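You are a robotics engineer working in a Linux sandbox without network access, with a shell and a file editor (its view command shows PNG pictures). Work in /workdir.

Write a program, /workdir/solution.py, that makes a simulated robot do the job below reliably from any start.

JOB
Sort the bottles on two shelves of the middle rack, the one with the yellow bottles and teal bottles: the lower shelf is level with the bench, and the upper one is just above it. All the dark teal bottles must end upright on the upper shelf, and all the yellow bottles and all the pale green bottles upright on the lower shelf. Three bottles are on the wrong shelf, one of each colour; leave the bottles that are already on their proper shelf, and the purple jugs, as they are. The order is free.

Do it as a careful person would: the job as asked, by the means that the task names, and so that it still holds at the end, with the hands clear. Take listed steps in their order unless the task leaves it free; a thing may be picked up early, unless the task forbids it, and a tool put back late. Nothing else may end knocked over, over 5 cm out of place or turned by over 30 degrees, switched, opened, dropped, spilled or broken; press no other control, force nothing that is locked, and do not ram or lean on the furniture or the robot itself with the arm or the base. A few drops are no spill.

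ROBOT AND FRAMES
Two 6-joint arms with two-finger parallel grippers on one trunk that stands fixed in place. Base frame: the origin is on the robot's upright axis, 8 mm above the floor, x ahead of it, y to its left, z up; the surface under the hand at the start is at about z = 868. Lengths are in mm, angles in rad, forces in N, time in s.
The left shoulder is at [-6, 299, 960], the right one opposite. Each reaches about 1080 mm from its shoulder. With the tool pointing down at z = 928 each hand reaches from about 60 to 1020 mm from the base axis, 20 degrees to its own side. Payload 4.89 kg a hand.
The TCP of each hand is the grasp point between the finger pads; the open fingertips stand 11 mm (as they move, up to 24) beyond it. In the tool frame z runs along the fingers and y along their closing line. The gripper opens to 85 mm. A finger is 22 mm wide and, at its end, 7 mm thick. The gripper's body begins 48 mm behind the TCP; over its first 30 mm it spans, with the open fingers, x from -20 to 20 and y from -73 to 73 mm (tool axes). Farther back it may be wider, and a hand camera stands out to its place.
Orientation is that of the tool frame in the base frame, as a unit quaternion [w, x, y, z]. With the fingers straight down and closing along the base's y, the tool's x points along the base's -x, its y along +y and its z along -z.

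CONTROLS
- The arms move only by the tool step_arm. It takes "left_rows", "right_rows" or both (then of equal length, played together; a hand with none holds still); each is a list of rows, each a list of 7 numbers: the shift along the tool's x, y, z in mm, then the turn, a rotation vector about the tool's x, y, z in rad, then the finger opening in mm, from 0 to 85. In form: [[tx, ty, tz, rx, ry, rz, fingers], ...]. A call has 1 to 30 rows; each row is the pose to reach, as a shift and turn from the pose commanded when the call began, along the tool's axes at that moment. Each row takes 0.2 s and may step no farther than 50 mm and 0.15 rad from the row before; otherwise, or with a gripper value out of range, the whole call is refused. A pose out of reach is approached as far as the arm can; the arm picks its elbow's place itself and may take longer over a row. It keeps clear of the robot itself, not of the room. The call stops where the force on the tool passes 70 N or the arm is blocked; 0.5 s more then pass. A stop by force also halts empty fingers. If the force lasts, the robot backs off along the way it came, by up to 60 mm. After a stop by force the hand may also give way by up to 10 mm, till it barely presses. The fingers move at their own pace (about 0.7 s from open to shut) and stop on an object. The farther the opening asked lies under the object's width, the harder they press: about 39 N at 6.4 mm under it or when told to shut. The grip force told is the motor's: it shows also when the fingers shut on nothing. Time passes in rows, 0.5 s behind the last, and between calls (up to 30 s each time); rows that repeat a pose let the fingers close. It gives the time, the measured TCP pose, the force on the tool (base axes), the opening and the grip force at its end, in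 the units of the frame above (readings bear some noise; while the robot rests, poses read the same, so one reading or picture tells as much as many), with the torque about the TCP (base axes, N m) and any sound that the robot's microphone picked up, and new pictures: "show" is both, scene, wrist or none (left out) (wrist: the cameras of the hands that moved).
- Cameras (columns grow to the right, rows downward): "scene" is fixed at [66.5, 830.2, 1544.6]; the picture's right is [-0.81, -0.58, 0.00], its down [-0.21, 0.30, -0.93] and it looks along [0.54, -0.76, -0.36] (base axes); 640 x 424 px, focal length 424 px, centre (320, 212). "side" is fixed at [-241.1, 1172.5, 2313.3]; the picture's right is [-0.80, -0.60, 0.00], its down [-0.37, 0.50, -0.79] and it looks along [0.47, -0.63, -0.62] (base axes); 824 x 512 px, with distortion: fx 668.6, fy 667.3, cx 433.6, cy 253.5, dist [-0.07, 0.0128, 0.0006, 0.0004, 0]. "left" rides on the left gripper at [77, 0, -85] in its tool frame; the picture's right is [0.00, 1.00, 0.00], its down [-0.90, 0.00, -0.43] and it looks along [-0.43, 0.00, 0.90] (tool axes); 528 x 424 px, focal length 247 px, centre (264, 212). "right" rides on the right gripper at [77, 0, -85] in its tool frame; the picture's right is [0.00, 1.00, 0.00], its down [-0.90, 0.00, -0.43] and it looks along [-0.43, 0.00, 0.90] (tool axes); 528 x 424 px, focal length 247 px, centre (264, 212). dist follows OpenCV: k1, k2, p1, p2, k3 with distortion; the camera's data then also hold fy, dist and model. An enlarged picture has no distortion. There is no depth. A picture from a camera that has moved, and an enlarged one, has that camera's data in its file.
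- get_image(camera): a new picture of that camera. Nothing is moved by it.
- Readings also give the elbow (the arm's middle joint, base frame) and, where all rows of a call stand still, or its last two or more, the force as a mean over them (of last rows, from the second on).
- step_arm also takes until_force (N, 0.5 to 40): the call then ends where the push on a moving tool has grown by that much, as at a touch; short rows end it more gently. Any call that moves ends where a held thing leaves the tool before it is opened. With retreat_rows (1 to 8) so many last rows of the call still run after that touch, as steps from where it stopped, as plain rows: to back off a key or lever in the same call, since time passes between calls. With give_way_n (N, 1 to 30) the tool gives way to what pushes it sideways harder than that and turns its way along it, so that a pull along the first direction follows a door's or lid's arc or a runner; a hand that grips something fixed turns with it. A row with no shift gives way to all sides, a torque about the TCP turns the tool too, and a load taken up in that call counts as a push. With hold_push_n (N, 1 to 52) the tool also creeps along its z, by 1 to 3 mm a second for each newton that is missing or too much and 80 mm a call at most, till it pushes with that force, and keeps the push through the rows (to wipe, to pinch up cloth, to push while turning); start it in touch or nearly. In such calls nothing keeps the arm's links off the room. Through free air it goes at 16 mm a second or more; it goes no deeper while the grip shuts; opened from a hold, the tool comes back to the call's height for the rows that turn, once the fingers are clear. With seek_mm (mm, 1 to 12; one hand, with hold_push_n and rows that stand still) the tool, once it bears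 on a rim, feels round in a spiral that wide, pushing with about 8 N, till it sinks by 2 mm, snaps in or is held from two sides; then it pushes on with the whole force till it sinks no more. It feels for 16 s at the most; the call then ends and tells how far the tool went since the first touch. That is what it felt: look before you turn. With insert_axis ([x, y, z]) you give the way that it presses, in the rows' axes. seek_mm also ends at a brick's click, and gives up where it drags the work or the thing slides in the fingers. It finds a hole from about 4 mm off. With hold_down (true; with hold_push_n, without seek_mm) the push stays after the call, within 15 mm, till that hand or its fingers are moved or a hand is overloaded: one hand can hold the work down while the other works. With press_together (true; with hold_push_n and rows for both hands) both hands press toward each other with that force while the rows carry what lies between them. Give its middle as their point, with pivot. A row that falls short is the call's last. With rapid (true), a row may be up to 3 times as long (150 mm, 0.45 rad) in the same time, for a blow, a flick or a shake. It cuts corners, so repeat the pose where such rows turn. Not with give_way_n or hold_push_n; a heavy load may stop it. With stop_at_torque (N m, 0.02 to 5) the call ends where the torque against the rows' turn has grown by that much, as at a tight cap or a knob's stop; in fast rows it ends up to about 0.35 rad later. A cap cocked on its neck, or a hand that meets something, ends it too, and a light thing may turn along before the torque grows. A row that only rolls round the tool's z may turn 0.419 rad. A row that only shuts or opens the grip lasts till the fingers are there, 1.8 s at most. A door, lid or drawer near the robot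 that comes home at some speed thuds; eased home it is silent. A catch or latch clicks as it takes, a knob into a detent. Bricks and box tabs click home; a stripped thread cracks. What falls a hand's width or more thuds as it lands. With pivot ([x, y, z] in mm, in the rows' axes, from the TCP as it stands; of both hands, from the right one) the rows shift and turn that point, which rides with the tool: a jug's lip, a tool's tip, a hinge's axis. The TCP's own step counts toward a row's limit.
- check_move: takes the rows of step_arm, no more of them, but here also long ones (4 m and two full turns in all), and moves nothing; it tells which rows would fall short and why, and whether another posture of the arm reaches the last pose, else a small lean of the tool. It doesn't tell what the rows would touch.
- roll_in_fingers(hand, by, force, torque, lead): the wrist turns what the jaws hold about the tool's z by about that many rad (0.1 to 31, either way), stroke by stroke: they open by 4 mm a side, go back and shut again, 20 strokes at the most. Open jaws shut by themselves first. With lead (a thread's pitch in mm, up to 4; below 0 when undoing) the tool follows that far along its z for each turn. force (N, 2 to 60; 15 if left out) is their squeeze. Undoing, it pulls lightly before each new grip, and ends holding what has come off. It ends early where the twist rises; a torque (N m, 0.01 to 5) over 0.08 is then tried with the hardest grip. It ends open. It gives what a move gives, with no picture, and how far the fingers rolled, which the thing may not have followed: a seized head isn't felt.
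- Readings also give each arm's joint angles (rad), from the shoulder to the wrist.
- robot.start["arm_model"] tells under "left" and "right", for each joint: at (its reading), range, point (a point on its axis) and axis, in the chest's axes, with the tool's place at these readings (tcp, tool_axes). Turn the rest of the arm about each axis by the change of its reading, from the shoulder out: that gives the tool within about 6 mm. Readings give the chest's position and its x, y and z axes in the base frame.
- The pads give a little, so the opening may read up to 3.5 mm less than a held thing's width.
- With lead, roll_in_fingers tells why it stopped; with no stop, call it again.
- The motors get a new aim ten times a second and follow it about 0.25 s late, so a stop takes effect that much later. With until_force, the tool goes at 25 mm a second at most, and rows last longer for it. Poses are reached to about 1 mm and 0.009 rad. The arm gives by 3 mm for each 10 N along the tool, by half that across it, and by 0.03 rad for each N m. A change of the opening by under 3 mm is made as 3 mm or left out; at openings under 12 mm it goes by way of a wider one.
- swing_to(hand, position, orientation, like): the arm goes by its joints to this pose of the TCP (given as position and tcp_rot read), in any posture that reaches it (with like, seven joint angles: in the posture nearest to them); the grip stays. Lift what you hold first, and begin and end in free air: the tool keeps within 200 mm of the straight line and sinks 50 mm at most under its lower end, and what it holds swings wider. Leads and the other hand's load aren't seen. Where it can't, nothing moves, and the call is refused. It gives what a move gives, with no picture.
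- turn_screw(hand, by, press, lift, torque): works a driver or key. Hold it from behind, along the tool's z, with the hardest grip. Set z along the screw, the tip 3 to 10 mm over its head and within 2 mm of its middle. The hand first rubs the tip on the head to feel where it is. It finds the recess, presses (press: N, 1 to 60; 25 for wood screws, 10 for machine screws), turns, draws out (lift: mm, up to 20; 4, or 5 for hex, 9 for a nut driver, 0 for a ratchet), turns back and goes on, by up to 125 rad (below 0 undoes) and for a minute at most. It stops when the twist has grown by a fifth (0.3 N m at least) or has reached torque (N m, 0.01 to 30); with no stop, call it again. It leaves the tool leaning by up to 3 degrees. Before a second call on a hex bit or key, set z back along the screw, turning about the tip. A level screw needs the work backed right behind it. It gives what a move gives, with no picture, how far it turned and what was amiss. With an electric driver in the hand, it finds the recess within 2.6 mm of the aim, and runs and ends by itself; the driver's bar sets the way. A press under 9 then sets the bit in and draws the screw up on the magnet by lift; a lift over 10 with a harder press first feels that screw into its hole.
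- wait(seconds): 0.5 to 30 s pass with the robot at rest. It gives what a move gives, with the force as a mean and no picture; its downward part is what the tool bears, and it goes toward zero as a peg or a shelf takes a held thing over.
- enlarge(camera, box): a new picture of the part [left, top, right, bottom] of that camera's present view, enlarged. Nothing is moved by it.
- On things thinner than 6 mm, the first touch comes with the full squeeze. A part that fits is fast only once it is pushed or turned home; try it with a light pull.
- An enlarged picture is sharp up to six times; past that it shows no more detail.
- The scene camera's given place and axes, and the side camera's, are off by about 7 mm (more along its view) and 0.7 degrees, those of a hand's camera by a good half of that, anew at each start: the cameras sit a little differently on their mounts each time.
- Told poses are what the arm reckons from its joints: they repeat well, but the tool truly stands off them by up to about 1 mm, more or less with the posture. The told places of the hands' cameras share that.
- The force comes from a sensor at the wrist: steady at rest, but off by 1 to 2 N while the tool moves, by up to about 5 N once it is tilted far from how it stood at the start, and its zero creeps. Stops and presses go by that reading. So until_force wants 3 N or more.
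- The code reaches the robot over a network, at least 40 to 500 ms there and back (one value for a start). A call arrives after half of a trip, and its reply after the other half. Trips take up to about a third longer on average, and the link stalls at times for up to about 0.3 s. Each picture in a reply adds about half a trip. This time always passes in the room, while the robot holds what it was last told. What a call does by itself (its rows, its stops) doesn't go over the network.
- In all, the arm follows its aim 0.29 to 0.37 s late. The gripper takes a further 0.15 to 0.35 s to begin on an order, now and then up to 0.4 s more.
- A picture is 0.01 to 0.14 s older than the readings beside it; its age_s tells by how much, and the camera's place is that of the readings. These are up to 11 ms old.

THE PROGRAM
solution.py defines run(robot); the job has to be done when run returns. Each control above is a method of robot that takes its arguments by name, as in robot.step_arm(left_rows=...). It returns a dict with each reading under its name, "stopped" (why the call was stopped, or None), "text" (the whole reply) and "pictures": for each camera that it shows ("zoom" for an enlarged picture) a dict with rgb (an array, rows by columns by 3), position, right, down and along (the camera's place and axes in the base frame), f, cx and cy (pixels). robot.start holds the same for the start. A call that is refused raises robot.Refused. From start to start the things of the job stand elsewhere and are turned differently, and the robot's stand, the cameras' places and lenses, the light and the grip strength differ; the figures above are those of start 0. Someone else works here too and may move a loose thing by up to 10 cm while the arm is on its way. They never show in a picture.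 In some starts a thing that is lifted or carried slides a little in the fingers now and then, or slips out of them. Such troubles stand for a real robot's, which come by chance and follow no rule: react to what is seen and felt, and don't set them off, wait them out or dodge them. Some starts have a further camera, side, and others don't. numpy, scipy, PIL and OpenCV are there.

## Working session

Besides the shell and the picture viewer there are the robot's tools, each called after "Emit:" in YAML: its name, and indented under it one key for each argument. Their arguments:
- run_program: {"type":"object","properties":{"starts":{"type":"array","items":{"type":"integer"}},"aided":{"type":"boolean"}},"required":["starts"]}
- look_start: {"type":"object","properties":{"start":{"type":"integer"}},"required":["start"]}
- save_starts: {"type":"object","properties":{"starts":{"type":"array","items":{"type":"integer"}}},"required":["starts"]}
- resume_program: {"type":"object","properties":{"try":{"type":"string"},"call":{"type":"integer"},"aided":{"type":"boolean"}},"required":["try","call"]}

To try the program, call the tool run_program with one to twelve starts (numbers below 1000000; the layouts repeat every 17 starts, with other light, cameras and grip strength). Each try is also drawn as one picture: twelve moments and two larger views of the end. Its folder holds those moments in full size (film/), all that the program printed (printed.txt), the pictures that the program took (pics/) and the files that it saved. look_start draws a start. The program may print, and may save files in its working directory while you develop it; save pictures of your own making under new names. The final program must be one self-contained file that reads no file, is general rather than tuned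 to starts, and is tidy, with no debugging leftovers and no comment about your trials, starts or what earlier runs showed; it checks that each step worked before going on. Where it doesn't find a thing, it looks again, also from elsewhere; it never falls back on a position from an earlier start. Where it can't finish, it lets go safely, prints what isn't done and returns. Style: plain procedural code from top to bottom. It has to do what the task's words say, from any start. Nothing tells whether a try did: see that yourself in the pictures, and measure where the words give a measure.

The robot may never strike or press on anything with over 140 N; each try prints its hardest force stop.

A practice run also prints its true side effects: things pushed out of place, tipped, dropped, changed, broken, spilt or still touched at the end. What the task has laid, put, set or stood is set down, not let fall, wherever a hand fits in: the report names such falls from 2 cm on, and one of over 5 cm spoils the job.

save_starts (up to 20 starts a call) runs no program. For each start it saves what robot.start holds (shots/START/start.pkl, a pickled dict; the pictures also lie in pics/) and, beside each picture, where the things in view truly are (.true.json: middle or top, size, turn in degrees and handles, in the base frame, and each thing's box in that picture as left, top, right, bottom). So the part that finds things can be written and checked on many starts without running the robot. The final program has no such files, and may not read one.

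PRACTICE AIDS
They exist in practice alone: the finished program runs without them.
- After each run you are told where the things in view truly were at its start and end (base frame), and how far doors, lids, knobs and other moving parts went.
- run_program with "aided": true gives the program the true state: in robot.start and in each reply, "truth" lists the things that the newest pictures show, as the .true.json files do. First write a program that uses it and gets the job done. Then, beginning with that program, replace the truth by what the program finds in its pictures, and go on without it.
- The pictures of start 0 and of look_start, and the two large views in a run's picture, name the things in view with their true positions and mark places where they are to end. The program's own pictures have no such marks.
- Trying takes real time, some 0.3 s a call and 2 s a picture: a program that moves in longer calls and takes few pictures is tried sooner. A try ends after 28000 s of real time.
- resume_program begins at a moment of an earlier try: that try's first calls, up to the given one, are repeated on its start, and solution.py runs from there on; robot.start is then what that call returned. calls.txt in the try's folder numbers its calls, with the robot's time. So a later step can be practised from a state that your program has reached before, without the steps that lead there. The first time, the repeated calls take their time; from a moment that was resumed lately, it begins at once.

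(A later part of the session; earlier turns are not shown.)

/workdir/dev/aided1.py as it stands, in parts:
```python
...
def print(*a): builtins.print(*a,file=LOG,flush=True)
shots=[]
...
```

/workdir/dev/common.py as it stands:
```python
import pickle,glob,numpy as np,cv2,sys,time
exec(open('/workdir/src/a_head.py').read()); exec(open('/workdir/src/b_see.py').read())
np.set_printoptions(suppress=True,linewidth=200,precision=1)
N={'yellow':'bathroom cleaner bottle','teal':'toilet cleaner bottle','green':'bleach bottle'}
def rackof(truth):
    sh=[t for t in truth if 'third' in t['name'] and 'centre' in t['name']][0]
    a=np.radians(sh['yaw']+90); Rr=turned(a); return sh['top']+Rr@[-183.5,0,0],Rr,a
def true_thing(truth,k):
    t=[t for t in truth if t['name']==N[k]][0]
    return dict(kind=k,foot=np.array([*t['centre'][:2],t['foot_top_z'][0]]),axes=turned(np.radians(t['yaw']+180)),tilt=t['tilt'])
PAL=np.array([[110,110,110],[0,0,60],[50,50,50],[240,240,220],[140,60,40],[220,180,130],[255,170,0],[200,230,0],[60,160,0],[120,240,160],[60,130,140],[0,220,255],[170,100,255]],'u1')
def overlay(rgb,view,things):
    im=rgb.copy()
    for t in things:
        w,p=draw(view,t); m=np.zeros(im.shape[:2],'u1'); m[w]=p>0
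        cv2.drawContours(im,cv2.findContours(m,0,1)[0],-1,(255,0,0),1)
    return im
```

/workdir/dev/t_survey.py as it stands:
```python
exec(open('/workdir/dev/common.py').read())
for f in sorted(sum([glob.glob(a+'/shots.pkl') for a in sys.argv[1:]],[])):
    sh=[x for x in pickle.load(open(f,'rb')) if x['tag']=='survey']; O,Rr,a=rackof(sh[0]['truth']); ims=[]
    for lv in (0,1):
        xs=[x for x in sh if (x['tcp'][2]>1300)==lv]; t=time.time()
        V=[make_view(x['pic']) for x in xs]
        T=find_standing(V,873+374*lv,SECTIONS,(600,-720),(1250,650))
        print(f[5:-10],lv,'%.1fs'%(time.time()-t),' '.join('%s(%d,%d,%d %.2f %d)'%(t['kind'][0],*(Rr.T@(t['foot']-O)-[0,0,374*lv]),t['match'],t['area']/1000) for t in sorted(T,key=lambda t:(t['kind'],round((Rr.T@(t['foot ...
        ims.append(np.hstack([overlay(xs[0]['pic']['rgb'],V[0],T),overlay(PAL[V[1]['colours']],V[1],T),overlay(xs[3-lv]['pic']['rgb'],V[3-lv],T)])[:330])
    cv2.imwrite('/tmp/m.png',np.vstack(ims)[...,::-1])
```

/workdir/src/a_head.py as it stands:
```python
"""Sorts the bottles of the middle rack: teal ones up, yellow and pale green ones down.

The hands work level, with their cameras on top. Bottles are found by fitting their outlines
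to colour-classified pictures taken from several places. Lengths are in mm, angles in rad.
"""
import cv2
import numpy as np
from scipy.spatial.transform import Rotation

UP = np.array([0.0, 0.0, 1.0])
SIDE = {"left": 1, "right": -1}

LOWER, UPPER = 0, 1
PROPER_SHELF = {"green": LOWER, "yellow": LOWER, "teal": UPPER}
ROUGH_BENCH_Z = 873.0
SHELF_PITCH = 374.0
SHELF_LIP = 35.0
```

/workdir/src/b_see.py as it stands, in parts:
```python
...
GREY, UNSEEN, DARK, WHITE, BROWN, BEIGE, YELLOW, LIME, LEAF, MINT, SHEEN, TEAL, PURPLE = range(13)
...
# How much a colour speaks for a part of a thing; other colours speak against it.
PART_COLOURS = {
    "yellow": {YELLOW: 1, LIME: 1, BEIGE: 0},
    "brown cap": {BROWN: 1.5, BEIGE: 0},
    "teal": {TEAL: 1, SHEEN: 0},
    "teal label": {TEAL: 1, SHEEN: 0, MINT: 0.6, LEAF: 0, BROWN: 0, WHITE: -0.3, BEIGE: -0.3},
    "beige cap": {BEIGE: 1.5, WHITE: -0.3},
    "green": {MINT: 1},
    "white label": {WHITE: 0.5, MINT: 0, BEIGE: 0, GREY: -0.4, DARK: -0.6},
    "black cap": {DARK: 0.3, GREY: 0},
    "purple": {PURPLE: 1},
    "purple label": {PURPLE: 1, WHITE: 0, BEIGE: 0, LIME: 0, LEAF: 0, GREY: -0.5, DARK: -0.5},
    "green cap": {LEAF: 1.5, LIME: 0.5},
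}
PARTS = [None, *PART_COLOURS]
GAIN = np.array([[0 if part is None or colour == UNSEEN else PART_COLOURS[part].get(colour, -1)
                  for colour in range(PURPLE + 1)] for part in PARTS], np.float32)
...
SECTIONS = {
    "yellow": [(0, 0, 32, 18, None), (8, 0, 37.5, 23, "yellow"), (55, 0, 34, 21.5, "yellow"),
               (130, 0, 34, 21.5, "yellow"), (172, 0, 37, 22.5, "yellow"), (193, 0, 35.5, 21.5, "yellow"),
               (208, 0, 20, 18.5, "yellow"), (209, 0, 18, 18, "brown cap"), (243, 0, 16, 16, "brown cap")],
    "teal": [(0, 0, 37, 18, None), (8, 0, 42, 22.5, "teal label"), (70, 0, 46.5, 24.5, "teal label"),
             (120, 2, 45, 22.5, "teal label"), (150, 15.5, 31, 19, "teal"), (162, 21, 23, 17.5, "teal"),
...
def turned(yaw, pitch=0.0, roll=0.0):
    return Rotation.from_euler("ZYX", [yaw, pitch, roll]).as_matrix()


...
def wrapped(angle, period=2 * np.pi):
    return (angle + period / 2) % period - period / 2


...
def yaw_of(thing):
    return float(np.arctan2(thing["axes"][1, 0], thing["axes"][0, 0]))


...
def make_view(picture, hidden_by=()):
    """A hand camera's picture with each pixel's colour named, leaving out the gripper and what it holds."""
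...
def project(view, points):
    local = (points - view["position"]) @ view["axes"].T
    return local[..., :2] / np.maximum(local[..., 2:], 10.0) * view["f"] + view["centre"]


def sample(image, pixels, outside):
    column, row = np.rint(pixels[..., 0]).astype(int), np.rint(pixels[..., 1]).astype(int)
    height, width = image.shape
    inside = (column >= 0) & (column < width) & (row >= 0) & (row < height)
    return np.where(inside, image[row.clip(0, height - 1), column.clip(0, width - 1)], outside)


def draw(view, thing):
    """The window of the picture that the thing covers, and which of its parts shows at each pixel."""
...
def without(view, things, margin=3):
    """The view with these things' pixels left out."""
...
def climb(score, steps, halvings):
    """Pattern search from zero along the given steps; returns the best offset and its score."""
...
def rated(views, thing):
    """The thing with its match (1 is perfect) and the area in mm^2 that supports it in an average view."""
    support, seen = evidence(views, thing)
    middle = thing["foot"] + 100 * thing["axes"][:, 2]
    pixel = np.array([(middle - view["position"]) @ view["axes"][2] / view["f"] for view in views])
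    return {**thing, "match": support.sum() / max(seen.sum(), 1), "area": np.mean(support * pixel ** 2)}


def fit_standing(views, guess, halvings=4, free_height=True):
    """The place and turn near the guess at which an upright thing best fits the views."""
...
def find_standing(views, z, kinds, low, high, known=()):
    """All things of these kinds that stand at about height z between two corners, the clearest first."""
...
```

View /tmp/m.png

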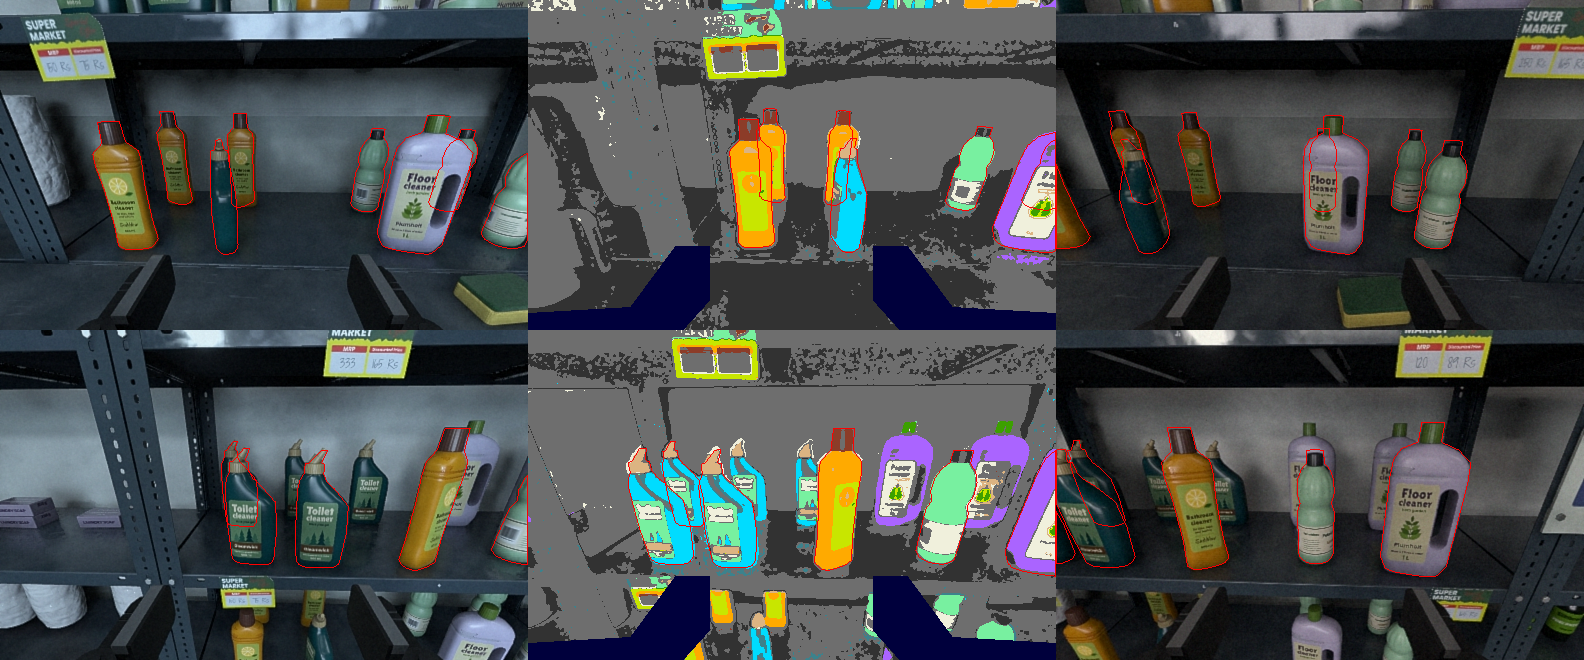

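```bash
cd /workdir; cat > dev/t_hist.py <<'E'
exec(open('/workdir/dev/common.py').read())
H=np.zeros(GAIN.shape)
for f in sorted(glob.glob('runs/00[56]*/shots.pkl')):
    sh=[x for x in pickle.load(open(f,'rb')) if x['tag']=='survey']; O,Rr,a=rackof(sh[0]['truth'])
    for lv in (0,1):
        V=[make_view(x['pic']) for x in sh if (x['tcp'][2]>1300)==lv]
        T=find_standing(V,873+374*lv,SECTIONS,(600,-720),(1250,650))
        for v in V:
            H[0]+=np.bincount(without(v,T)['colours'].ravel(),minlength=13)
            for t in T:
                if (Rr.T@(t['foot']-O))[0]<150:
                    w,p=draw(v,t); np.add.at(H,(p[p>0],v['colours'][w][p>0]),1)
H[:,1]=0
print(' '*13,' '.join('%5s'%s for s in 'GREY UNSN DARK WHITE BROWN BEIGE YELL LIME LEAF MINT SHEEN TEAL PURP'.split()))
for p,h in zip(PARTS,H): print('%13s'%p,' '.join('%5.1f'%x for x in 100*h/h.sum()))
E
python3 dev/t_hist.py
```

```text
               GREY  UNSN  DARK WHITE BROWN BEIGE  YELL  LIME  LEAF  MINT SHEEN  TEAL  PURP
         None  52.0   0.0  37.2   2.7   0.3   0.5   0.8   1.3   0.4   1.6   1.0   0.8   1.5
       yellow   2.3   0.0   0.2   0.8   0.2   2.1  68.2  26.1   0.2   0.0   0.0   0.0   0.0
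    brown cap  16.1   0.0   0.7   0.9  75.9   0.9   5.4   0.0   0.0   0.0   0.0   0.0   0.1
         teal  12.7   0.0   1.0   1.2   0.0   0.4   0.1   0.4   0.1   9.0  17.1  58.1   0.0
   teal label  10.3   0.0   0.4   7.6   0.0   4.9   0.2   0.2   0.1  25.0   3.7  47.5   0.0
    beige cap  10.4   0.0   0.8   4.5   0.0  79.8   1.9   0.2   0.0   0.4   1.1   0.8   0.0
        green   5.9   0.0   1.2   1.6   0.0   0.0   0.0   0.0   0.0  90.9   0.1   0.0   0.3
  white label  16.6   0.0   2.1  77.9   0.0   0.6   0.0   0.0   0.0   2.7   0.0   0.0   0.0
    black cap  31.3   0.0  58.4   0.3   0.0   0.0   0.0   0.0   0.0   3.4   0.0   0.0   6.6
       purple   6.8   0.0   1.0   0.2   0.0   0.0   0.0   0.0   0.3   0.2   0.0   0.0  91.4
 purple label  13.9   0.0   3.0  31.1   0.6  10.7   0.0   1.5   3.5   0.0   0.0   0.0  35.7
    green cap  21.3   0.0   1.7   0.8   0.0   0.0   0.0   0.0  75.0   0.3   0.0   0.0   0.9
```

```bash
cd /workdir; python3 - <<'E'
import re
s=open('src/b_see.py').read()
a=s.index('PART_COLOURS = {'); b=s.index('PARTS = ')
s=s[:a]+'''PART_COLOURS = {
    "yellow": {YELLOW: 1, LIME: 1, BEIGE: -0.5},
    "brown cap": {BROWN: 1.5, BEIGE: 0},
    "teal": {TEAL: 1.3, SHEEN: 0.3, MINT: 0},
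    "teal label": {TEAL: 1.3, SHEEN: 0, MINT: 0.7, LEAF: 0, BROWN: 0, WHITE: 0, BEIGE: 0.2},
    "beige cap": {BEIGE: 1.5, WHITE: -0.3},
    "green": {MINT: 1},
    "white label": {WHITE: 0.8, MINT: 0, BEIGE: 0, GREY: -0.4, DARK: -0.8},
    "black cap": {DARK: 0.5, GREY: 0},
    "purple": {PURPLE: 1.2},
    "purple label": {PURPLE: 1.2, WHITE: 0.5, BEIGE: 0.5, LIME: 0, LEAF: 0.5, GREY: -0.5, DARK: -0.5},
    "green cap": {LEAF: 1.5, LIME: 0.5},
}
'''+s[b:]
open('src/b_see.py','w').write(s)
E
cat > dev/t_close.py <<'E'
exec(open('/workdir/dev/common.py').read())
E={k:[] for k in N}
for f in sorted(sum([glob.glob(a+'/shots.pkl') for a in sys.argv[1:]],[])):
    sh=pickle.load(open(f,'rb'))
    for i,x in enumerate(sh):
        if x['tag']!='pre': continue
        k=x['kind']; t=true_thing(x['truth'],k)
        if t['tilt'] or np.linalg.norm(t['foot']-x['tcp'])>260: continue
        V=[make_view(y['pic']) for y in sh[i-2:i+1]]
        g=dict(kind=k,foot=t['foot']+np.random.uniform(-1,1,3)*[15,10,5],axes=turned(0))
        r=fit_standing(V[:2],g); r3=fit_standing(V,g)
        e=[*(r['foot']-t['foot']),np.degrees(wrapped(yaw_of(r)-yaw_of(t),2*np.pi if k=='teal' else np.pi))*(k!='green'),r['match']*10,*(r3['foot']-t['foot']),np.degrees(wrapped(yaw_of(r3)-yaw_of(t),2*np.pi if k=='teal' else np.pi))*(k!='green'),rated(V[2:],r)['match']*10,rated([make_view(sh[i+1]['pic'])],r)['match']*10]
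        E[k].append(e)
        if abs(e[3])>15 or max(map(abs,e[:3]))>8: print(f,i,k,np.array(e),np.degrees(yaw_of(t)))
for k,e in E.items():
    e=np.array(e); print(k,len(e)); print(e.mean(0),e.std(0),e.min(0),e.max(0),sep='\n')
E
python3 dev/t_close.py runs/00[56]*;python3 dev/t_survey.py runs/005* runs/006_start{16,2,9}
```

```text
runs/006_start4/shots.pkl 10 green [ 3.7 -0.7  8.   0.   7.1  8.2 -0.7  5.1  0.   7.   3.5] -55.0
runs/006_start5/shots.pkl 10 green [2.3 0.4 8.7 0.  6.7 9.1 0.6 4.  0.  6.1 2.5] 162.0
runs/006_start7/shots.pkl 19 teal [-1.8 -4.4 10.8 -7.8  7.1 -1.1 -5.1 10.  -5.6  8.3 10. ] 98.00000000000001
runs/006_start7/shots.pkl 24 teal [ 0.6 -4.2 10.9  2.6  8.9  1.9 -3.9 10.6  4.7 11.9 11.8] 150.0
runs/006_start7/shots.pkl 33 yellow [ 0.4 -4.5 13.  -1.9  9.8  2.2 -3.9 12.8  0.7  9.4  6.9] 31.999999999999993
yellow 14
[-0.9 -0.2  1.   1.5  9.   0.6 -0.4  0.1  0.8  8.7  6.6]
[1.7 2.7 4.2 2.4 0.5 2.5 2.7 4.5 2.3 0.5 1.6]
[-5.  -5.1 -4.6 -1.9  8.2 -3.2 -4.6 -5.4 -3.1  7.6  3.3]
[ 1.8  4.4 13.   8.5  9.8  4.8  4.4 12.8  4.9  9.4  9. ]
teal 23
[-2.  -0.6 -1.4 -1.7  8.5 -1.2 -0.7 -1.5 -1.1 10.   9.1]
[2.1 3.3 4.3 3.5 1.1 2.5 3.2 4.2 3.4 1.4 1.9]
[ -5.   -6.2  -5.6 -11.9   6.6  -5.1  -6.6  -5.6 -11.9   7.5   3. ]
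[ 3.   3.9 10.9  4.4 10.   6.6  3.9 10.6  4.7 11.9 11.8]
green 14
[ 0.9 -0.1  2.3  0.   7.4  3.6 -0.2  0.2  0.   6.9  4.9]
[1.8 2.5 3.2 0.  0.5 3.7 1.7 2.6 0.  0.8 1.2]
[-2.4 -4.9 -3.7  0.   6.7 -2.3 -3.5 -3.9  0.   5.5  2.5]
[3.7 5.2 8.7 0.  8.4 9.3 3.1 5.1 0.  8.5 7.8]
005_start0 0 1.2s g(108,-383,0 0.77 8) g(297,-370,-1 0.56 3) g(269,-142,1 0.49 5) j(86,-173,-1 0.75 20) t(81,183,-2 0.66 8) y(278,194,0 0.85 10) y(281,378,1 0.57 9) y(51,385,0 0.98 14)
005_start0 1 1.9s g(76,-161,1 0.71 7) j(63,-355,0 0.77 14) j(268,-353,1 0.39 7) j(287,-146,1 0.35 9) t(49,239,0 0.69 10) t(55,368,0 0.72 8) t(255,416,0 0.51 3) y(58,66,1 0.90 13)
005_start1 0 1.2s g(108,-380,-3 0.67 3) g(270,-353,3 0.59 1) g(243,-136,4 0.44 6) j(66,-163,0 0.67 15) t(72,164,2 0.75 9) y(261,194,3 0.81 10) y(39,383,3 0.94 16) y(266,376,3 0.85 11)
005_start1 1 1.5s g(132,-152,4 0.61 7) j(276,-358,-3 0.40 8) j(51,-342,-1 0.68 6) j(259,-139,0 0.44 8) t(35,236,2 0.59 9) t(42,366,3 0.65 10) y(17,62,2 0.77 12)
006_start16 0 1.2s g(106,-369,3 0.68 7) g(300,-362,-3 0.66 3) g(259,-139,0 0.57 6) j(72,-160,0 0.68 19) t(75,164,1 0.59 9) y(266,196,2 0.81 8) y(284,382,1 0.84 11) y(50,387,4 0.97 17)
006_start16 1 1.7s g(135,-149,4 0.69 10) j(264,-347,0 0.35 7) j(59,-343,0 0.71 14) j(273,-140,0 0.47 10) t(44,241,1 0.63 10) t(54,371,1 0.71 11) t(250,415,0 0.47 2) y(86,122,3 0.93 16)
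006_start2 0 1.2s g(105,-379,-4 0.77 11) g(281,-363,-2 0.74 6) g(258,-139,-5 0.53 3) j(72,-167,-3 0.74 21) t(62,168,-5 0.90 8) y(268,195,0 0.82 12) y(286,381,-4 0.81 12) y(56,391,-6 0.92 5)
006_start2 1 2.1s g(87,-162,-2 0.73 10) j(51,-346,-2 0.77 19) j(269,-354,-4 0.47 7) j(270,-141,-5 0.62 13) t(41,238,-2 0.69 8) t(43,364,-1 0.81 4) t(261,420,-7 0.64 1) y(49,70,-2 0.77 12)
006_start9 0 1.3s g(92,-373,3 0.73 7) g(276,-364,0 0.65 4) g(257,-139,3 0.54 5) j(74,-166,-2 0.70 19) t(70,208,-1 0.95 9) y(281,194,0 0.63 10) y(294,381,-1 0.80 10) y(57,390,-1 0.93 14)
006_start9 1 1.8s g(83,-163,1 0.66 8) j(50,-346,-2 0.72 13) j(262,-353,0 0.41 7) j(277,-145,0 0.55 12) t(277,80,-2 0.36 3) t(49,241,-1 0.69 11) t(55,369,0 0.71 8) t(263,419,-1 0.59 4) y(52,46,0 0.89 15)
```

```bash
cd /workdir; cat > dev/t_pad.py <<'E'
exec(open('/workdir/dev/common.py').read())
ims=[]
for s,h in ((7,'left'),(7,'right'),(4,'right'),(9,'left'),(16,'left'),(3,'left')):
    sh=[x for x in pickle.load(open(f'runs/006_start{s}/shots.pkl','rb')) if x['tag']=='survey' and x['hand']==h]
    m=np.exp(np.mean([np.log(x['pic']['rgb']+6.) for x in sh],0)); k=3
    im=cv2.resize(np.clip(m*2.2,0,255).astype('u1')[235:360,95:435],None,fx=k,fy=k,interpolation=cv2.INTER_CUBIC)
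    x=sh[0]; v=make_view(x['pic']); w,*q=x['rot']; R=Rotation.from_quat([*q,w]).as_matrix()
    P=np.array([[a,sy*y,z] for a in (11,-11) for sy in (1,-1) for y in (42.5,49.5) for z in (11,-26.5)])
    for u in project(v,P@R.T+x['tcp']): cv2.circle(im,tuple(np.int32((u-[95,235]+.5)*k)),2,(255,0,0),-1)
    ims.append(np.hstack([im[:,:260],im[:,-260:]]))
cv2.imwrite('/tmp/m.png',np.vstack([np.hstack(ims[:3]),np.hstack(ims[3:])])[...,::-1])
E
python3 dev/t_pad.py
```

```text
(no output)
```

View /tmp/m.png

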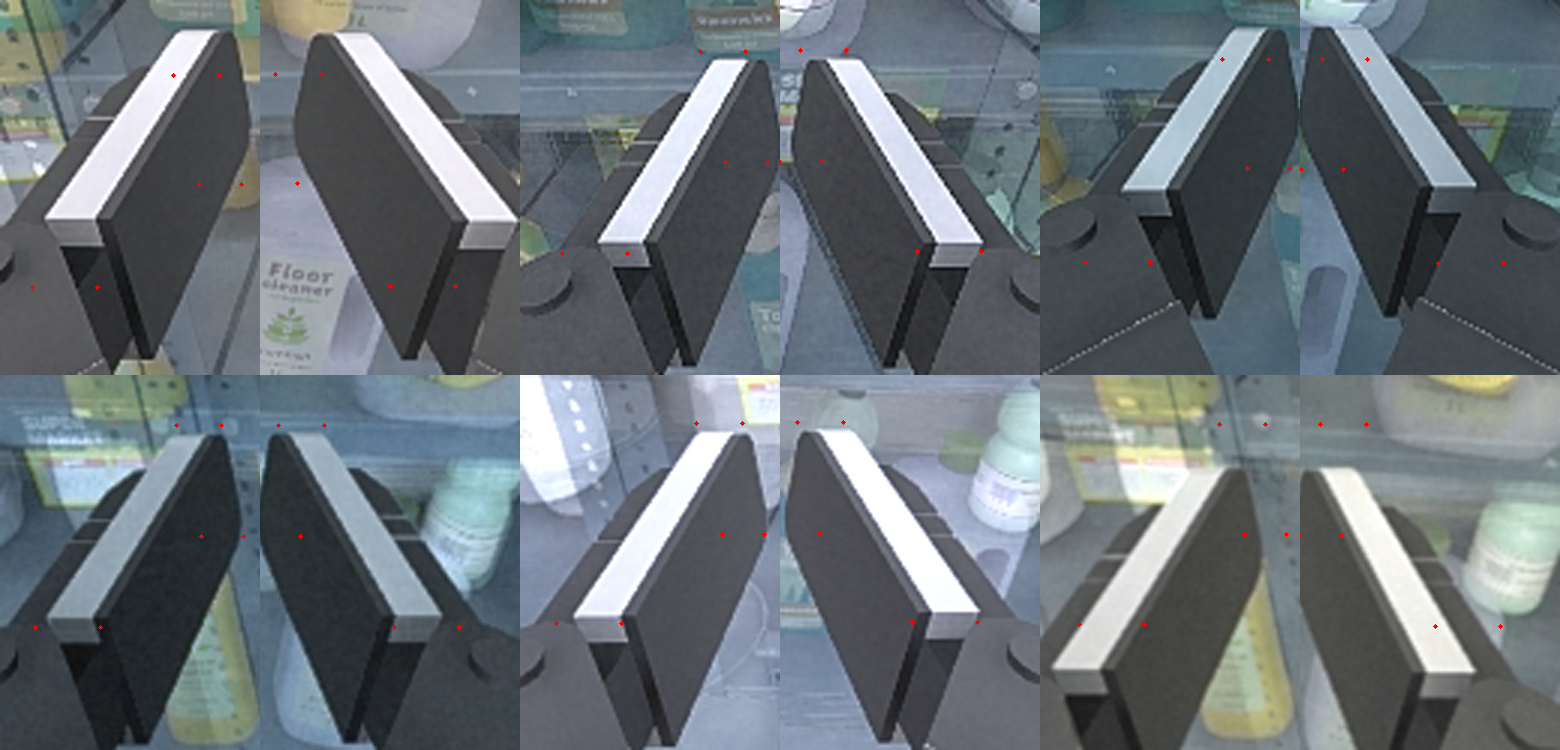

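```bash
cd /workdir; cat >> src/b_see.py <<'E'


def mount_error(views, tcp, tool):
    """How far the camera sits from its told place, in tool axes, by the bright edges of the open fingers.

    The views are of one hand; tcp and tool give its pose in the last of them.
    """
    def contrast(offsets, reach):
        lengthwise = [(y, z) for z in np.linspace(-23, 6, 10) for y in (44.5 + reach, 49.5 - reach)]
        beside = [(y, z) for z in np.linspace(-23, 6, 10) for y in (44.5 - reach, 49.5 + reach)]
        on = lengthwise + [(y, -26.5 + reach) for y in (46, 47, 48)] + [(47, 11 - 2 * reach)] * 3
        off = beside + [(y, -26.5 - reach) for y in (46, 47, 48)] + [(47, 11 + 2 * reach)] * 3
        points = np.array([[[11, side * y, z] for side in (1, -1) for y, z in spots] for spots in (on, off)])
        pixels = project(views[-1], (points - offsets[..., None, None, :]) @ tool.T + tcp)
        values = sample(bright, (pixels + 0.5) * 4 - 0.5, 0.0).mean(axis=-1)
        return values[..., 0] - values[..., 1]

    bright = cv2.resize(np.mean([view["bright"] for view in views], axis=0), None, fx=4, fy=4)
    offsets = np.mgrid[-14:14.1, -14:14.1, -14:14.1].reshape(3, -1).T
    rough = offsets[contrast(offsets, 1.2).argmax()]
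    steps = 0.5 * np.array([[1, 0, 0], [0, 1, 0], [0, 0, 1], [-1, 0, 1]])
    fine, most = climb(lambda offset: contrast(rough + offset, 0.5), steps, 3)
    return rough + fine if most > 0.15 else np.zeros(3)


def find_front(views, heights, things):
    """The rack's front: where it crosses the base's x axis and how it is turned, by the shelves' edges."""
    lines = [heights[LOWER], heights[UPPER], heights[UPPER] - SHELF_LIP]
    feet = np.array([thing["foot"] for thing in things])
    ys = np.linspace(feet[:, 1].min(), feet[:, 1].max(), 60)
    edges = [np.minimum(np.abs(cv2.Sobel(view["bright"], cv2.CV_32F, 0, 1)), 1.0) * (view["colours"] != UNSEEN)
             for view in views]
    best = (-1.0, None, None)
    for yaw in np.arange(-0.3, 0.3, 0.006):
        xs = np.min(feet[:, 0] + feet[:, 1] * np.tan(yaw)) - np.arange(-10, 130, 2.0)
        points = np.stack(np.broadcast_arrays(xs[:, None] - ys * np.tan(yaw), ys, 0.0), axis=-1)
        scores = sum(np.max([sample(edge, project(view, points + (z + slack) * UP), 0.0).mean(axis=1)
                             for slack in (-3, 0, 3)], axis=0) ** 0.5
                     for view, edge in zip(views, edges) for z in lines)
        best = max(best, (scores.max(), xs[scores.argmax()], yaw))
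    return best[1], best[2]
E
cat >> dev/common.py <<'E'
def toolof(x):
    w,*q=x['rot']; return Rotation.from_quat([*q,w]).as_matrix()
def load(f):
    sh=pickle.load(open(f,'rb'))
    for h in SIDE:
        xs=[x for x in sh if x['tag']=='survey' and x['hand']==h]
        e=mount_error([make_view(x['pic']) for x in xs],np.array(xs[-1]['tcp']),toolof(xs[-1]))
        for x in sh:
            if x['hand']==h: x['pic']=dict(x['pic'],position=x['pic']['position']+toolof(x)@e)
    return sh
E
sed -i "s/pickle.load(open(f,'rb'))/load(f)/" dev/t_close.py dev/t_survey.py
cat > dev/t_front.py <<'E'
exec(open('/workdir/dev/common.py').read())
for f in sorted(sum([glob.glob(a+'/shots.pkl') for a in sys.argv[1:]],[])):
    sh=[x for x in load(f) if x['tag']=='survey']; O,Rr,a=rackof(sh[0]['truth']); Vs=[];Ts=[];hs=[]
    for lv in (0,1):
        V=[make_view(x['pic']) for x in sh if (x['tcp'][2]>1300)==lv]
        T=find_standing(V,873+374*lv,SECTIONS,(600,-720),(1250,650)); Vs+=V; Ts+=T; hs.append(np.median([t['foot'][2] for t in T]))
    t=time.time(); x,yaw=find_front(Vs,hs,Ts)
    print(f,len(Ts),np.array([hs[0]-O[2],hs[1]-374-O[2],x-(O[0]+O[1]*np.tan(a)),np.degrees(yaw-a),time.time()-t]))
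E
python3 dev/t_close.py runs/00[56]* & python3 dev/t_front.py runs/00[56]*; wait
```

```text
runs/006_start10/shots.pkl 10 green [-0.7 -9.2  4.4 -0.   7.1  1.5 -8.1  2.7 -0.   6.5  5.7] -109.99999999999999
yellow 14
[-1.   0.   1.1  0.6  9.1  0.2 -0.1  0.4  1.3  8.9  6.9]
[1.6 1.2 1.4 2.3 0.5 1.1 0.8 1.5 4.5 0.7 1.8]
[-4.4 -2.1 -1.7 -3.2  8.2 -2.4 -1.8 -1.4 -2.4  7.4  3.1]
[ 1.3  2.2  3.5  5.1  9.9  1.7  1.6  3.3 16.1  9.9  9.8]
teal 23
[-2.  -0.3 -0.3 -1.2  8.5 -2.  -0.4 -0.1 -0.8 10.2  9.6]
[1.9 1.3 1.4 2.9 1.1 1.6 1.2 1.1 2.3 1.3 1.8]
[-4.9 -3.3 -2.4 -7.7  6.7 -5.3 -2.2 -1.9 -6.8  8.2  3. ]
[ 2.3  3.1  2.2  2.9 10.   1.4  3.3  2.1  2.1 11.6 11.6]
green 14
[ 0.9 -0.2  2.6  0.   7.5  3.  -0.4  0.8  0.   7.   5. ]
[1.  2.7 1.3 0.  0.3 1.3 2.2 1.4 0.  0.7 0.7]
[-0.7 -9.2 -0.1  0.   7.1  0.3 -8.1 -1.4  0.   5.8  3.7]
[3.1 2.7 4.4 0.  8.1 5.6 1.8 2.7 0.  7.9 6.8]
runs/005_start0/shots.pkl 16 [ 2.3  3.2 -3.   0.6  1.3]
runs/005_start1/shots.pkl 15 [ 2.1 -0.4 -6.4  0.3  1.4]
runs/006_start10/shots.pkl 15 [-2.1 -0.  -7.   0.4  1.4]
runs/006_start12/shots.pkl 16 [-1.2 -2.  -6.9  0.5  1.3]
runs/006_start14/shots.pkl 15 [-0.4 -0.4 -2.5 -0.2  1.2]
runs/006_start16/shots.pkl 16 [ 1.6  1.7 -3.1 -0.1  1.3]
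runs/006_start2/shots.pkl 17 [-1.5 -2.3 -6.2 -0.1  1.4]
runs/006_start3/shots.pkl 16 [-0.  -2.3 -0.5 -0.5  1.3]
runs/006_start4/shots.pkl 17 [ 1.2  0.5 -6.1  0.6  1.3]
runs/006_start5/shots.pkl 16 [ 5.4  3.4 -6.9  0.1  1.3]
runs/006_start6/shots.pkl 18 [ 0.4 -1.  -4.8 -0.2  1.3]
runs/006_start7/shots.pkl 16 [ 5.   4.5 -2.5 -0.3  1.3]
runs/006_start8/shots.pkl 15 [ 2.4  1.7 -0.3  0.2  1.2]
runs/006_start9/shots.pkl 17 [ 0.7  0.2 -0.9 -0.8  1.2]
```

```bash
cd /workdir; sed -i "s/for s,h in .*/for s,h in ((10,'left'),(10,'right'),(5,'right'),(5,'left'),(2,'right'),(12,'right')):/; s/    for u in project(v,P@R.T/    e=mount_error([make_view(y['pic']) for y in sh],np.array(x['tcp']),R); print(e); P=np.array([[11,sy*y,z] for sy in (1,-1) for y in (44.5,49.5) for z in (11,-26.5)])\n    for u in project(v,(P-e)@R.T/" dev/t_pad.py; python3 dev/t_pad.py
```

```text
[0. 0. 0.]
[0. 0. 0.]
[0. 0. 0.]
[0. 0. 0.]
[0. 0. 0.]
[0. 0. 0.]
```

View /tmp/m.png

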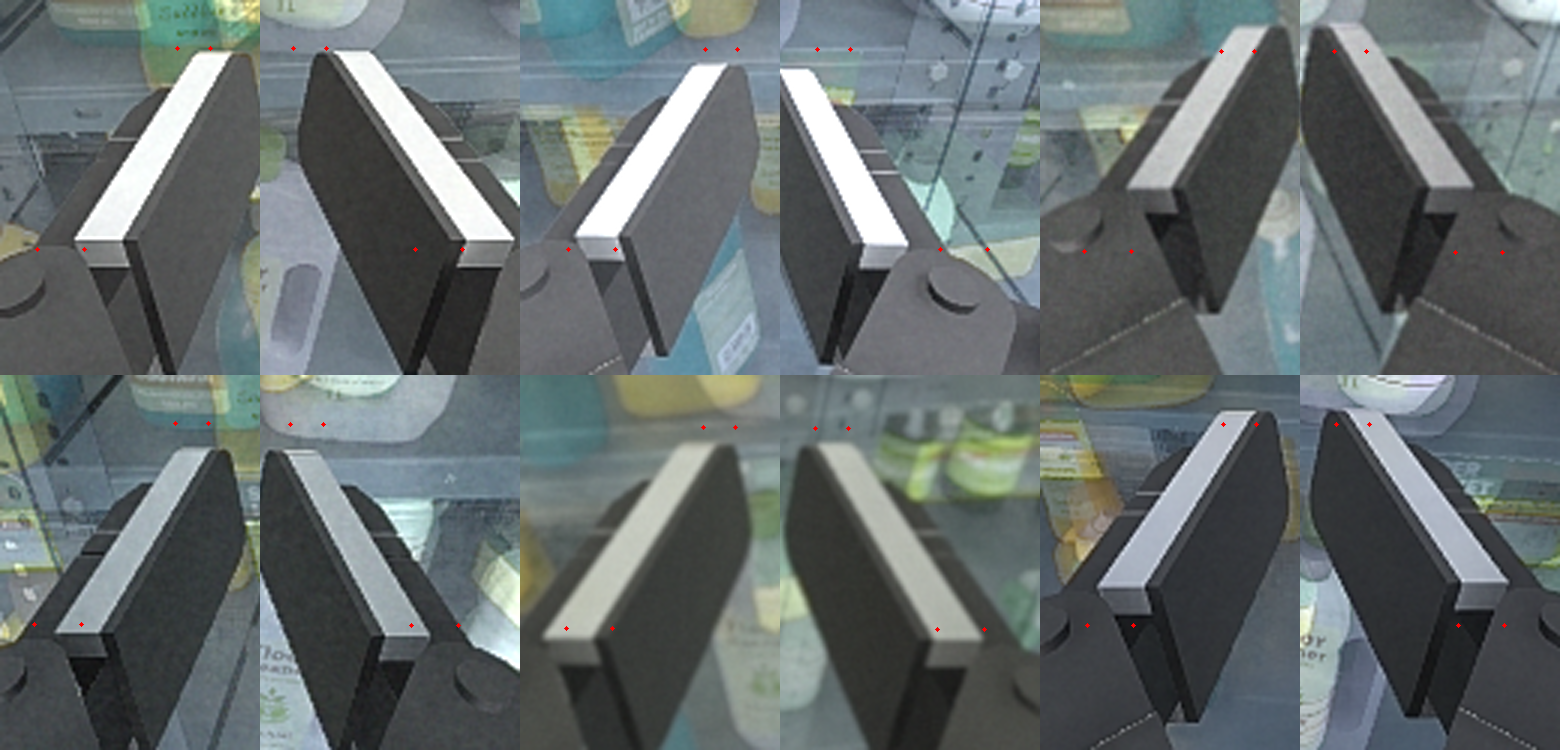

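```bash
cd /workdir; sed -i "s/x=sh\[0\]/x=sh[-1]/" dev/t_pad.py; python3 dev/t_pad.py; python3 - <<'E'
exec(open('/workdir/dev/common.py').read())
sh=load('runs/006_start10/shots.pkl'); t=true_thing(sh[10]['truth'],'green')
ims=[overlay(x['pic']['rgb'],make_view(x['pic']),[t])[:375,70:460] for x in sh[8:12]]
cv2.imwrite('/tmp/m.png',np.vstack([cv2.imread('/tmp/m.png')[:375],np.hstack(ims)[...,::-1]]))
E
```

```text
[-2.5 -4.9  0.8]
[ 5.5  4.2 -3.5]
[-1.  -1.2 -7.4]
[ 4.4  0.2 -2.2]
[-0.2  0.8  4.8]
[-3.5 -0.9  0.8]
```

View /tmp/m.png

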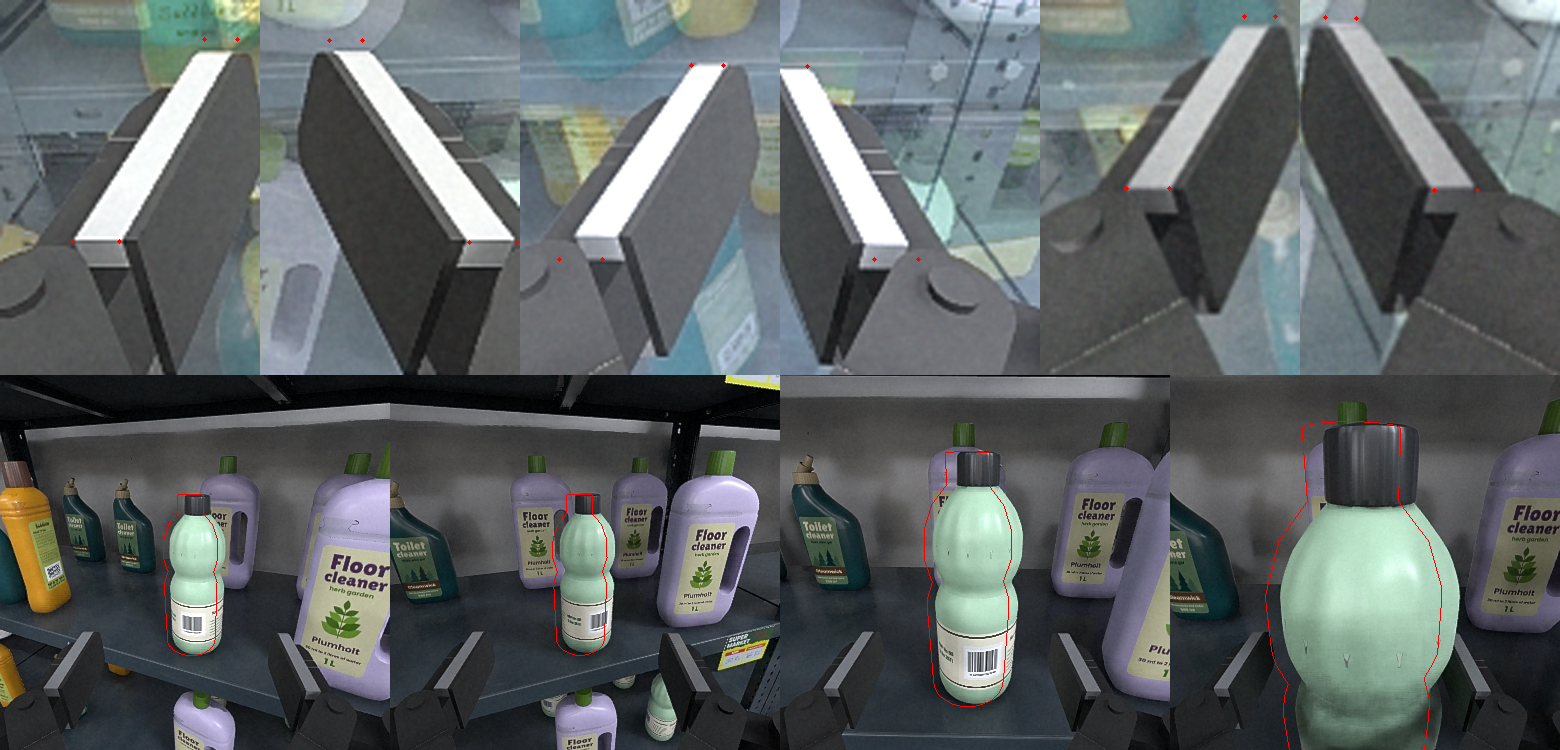

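```bash
cd /workdir; python3 - <<'E'
exec(open('/workdir/dev/common.py').read())
sh=pickle.load(open('runs/006_start10/shots.pkl','rb'))
print([(x['tag'],x['hand'][0],x['w']) for x in sh[:13]])
d=pickle.load(open('shots/10/start.pkl','rb'))
ims=[d['pictures']['right']['rgb']]+[x['pic']['rgb'] for x in sh[4:9]]
ims=[(255*(i[220:]/255)**.6).astype('u1') for i in ims]
cv2.imwrite('/tmp/m.png',np.vstack([np.hstack(ims[:3]),np.hstack(ims[3:])])[...,::-1])
E
```

```text
[('survey', 'l', 85.0), ('survey', 'l', 85.0), ('survey', 'l', 85.0), ('survey', 'l', 85.0), ('survey', 'r', 85.0), ('survey', 'r', 85.0), ('survey', 'r', 85.0), ('survey', 'r', 85.0), ('close', 'r', 85.0), ('close', 'r', 85.0), ('pre', 'r', 85.0), ('in', 'r', 85.0), ('lift', 'r', 65.1)]
```

View /tmp/m.png

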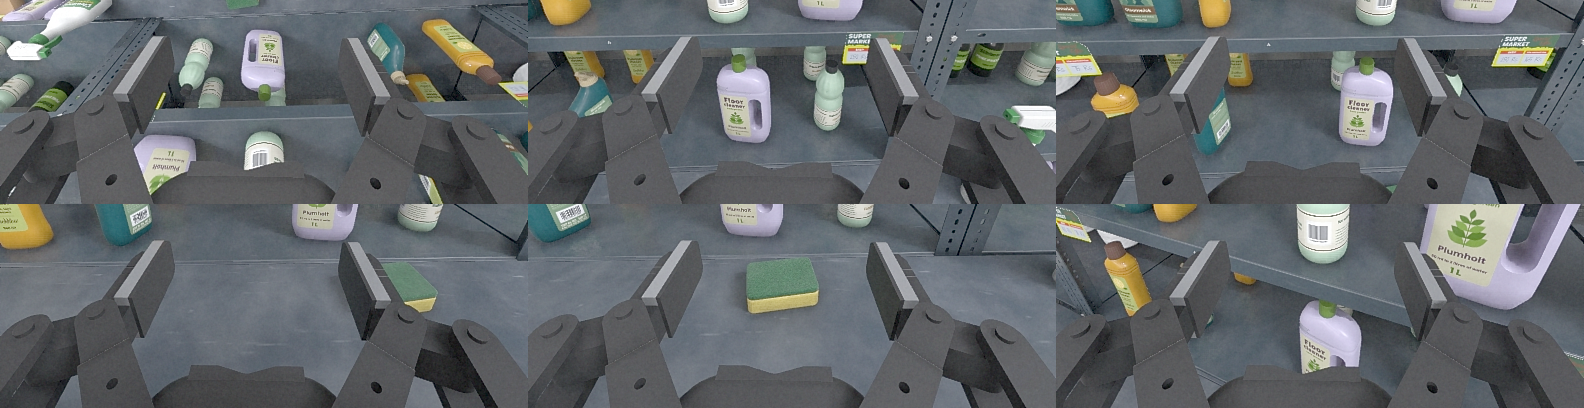

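```bash
cd /workdir; head -8 runs/006_start10/log.txt | cut -c1-200; python3 - <<'E'
exec(open('/workdir/dev/common.py').read())
sh=load('runs/006_start10/shots.pkl')
raw=pickle.load(open('runs/006_start10/shots.pkl','rb'))
for x in raw[7:13]: print(x['tag'],toolof(x).T@(x['pic']['position']-x['tcp']),100*toolof(x).T@x['pic']['right'],x['pic']['age_s'])
ims=[overlay(x['pic']['rgb'],make_view(x['pic']),[true_thing(x['truth'],k) for k in N]) for x in (sh[5],sh[11],sh[12])]
cv2.imwrite('/tmp/m.png',np.hstack(ims)[...,::-1])
E
```

```text
pre green 41.1 None [653.0, -142.2, 1369.9] F [-3.8, 1.8, 3.2] w 85.0 0.1 ([753.0, -137.0, 1357.0], 70.0, 0) []
in 43.1 None [753.4, -136.1, 1369.7] F [-4.3, 1.5, 3.2] w 85.0 0.0 ([753.0, -137.0, 1357.0], 70.0, 0) []
shut 44.9 None [752.7, -137.7, 1370.0] F [-4.0, 1.3, 3.4] w 65.1 38.7 ([754.0, -132.0, 1357.0], 73.0, 0) []
lift 46.2 None [753.5, -136.3, 1389.3] F [-4.4, 1.6, -1.8] w 65.1 38.2 ([755.0, -131.0, 1376.0], 73.0, 0) []
out 48.0 None [605.2, -144.7, 1389.7] F [-3.4, 1.4, -2.0] w 64.8 38.0 ([607.0, -140.0, 1377.0], 73.0, 1) []
over 51.1 None [597.3, 5.1, 1021.1] F [-4.2, 1.4, -1.8] w 64.8 37.5 ([598.0, 11.0, 1008.0], 73.0, 0) []
insert 53.1 None [773.0, 13.8, 1020.5] F [-4.4, 1.7, -1.9] w 64.8 38.5 ([774.0, 20.0, 1007.0], 73.0, 0) []
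MOVE right [772.16520272  13.59693318 988.        ] [0.  0.  8.6] stopped in row 11 (right hand): the force on the tool changed by as much as was asked; the commanded pose now lies on the row's line, 
survey [ 76.5   0.3 -83.9] [ -0.  100.    0.1] 0.045
close [ 76.4  -0.3 -83.9] [ -0.  100.   -0.1] 0.024
close [ 76.5  -0.2 -83.8] [  0.1 100.    0. ] 0.031
pre [ 76.5   0.2 -83.3] [  0.  100.    0.3] 0.047
in [ 76.3   0.2 -83.9] [ -0.1 100.    0.1] 0.031
lift [ 76.6  -0.1 -83.8] [ -0. 100.   0.] 0.022
```

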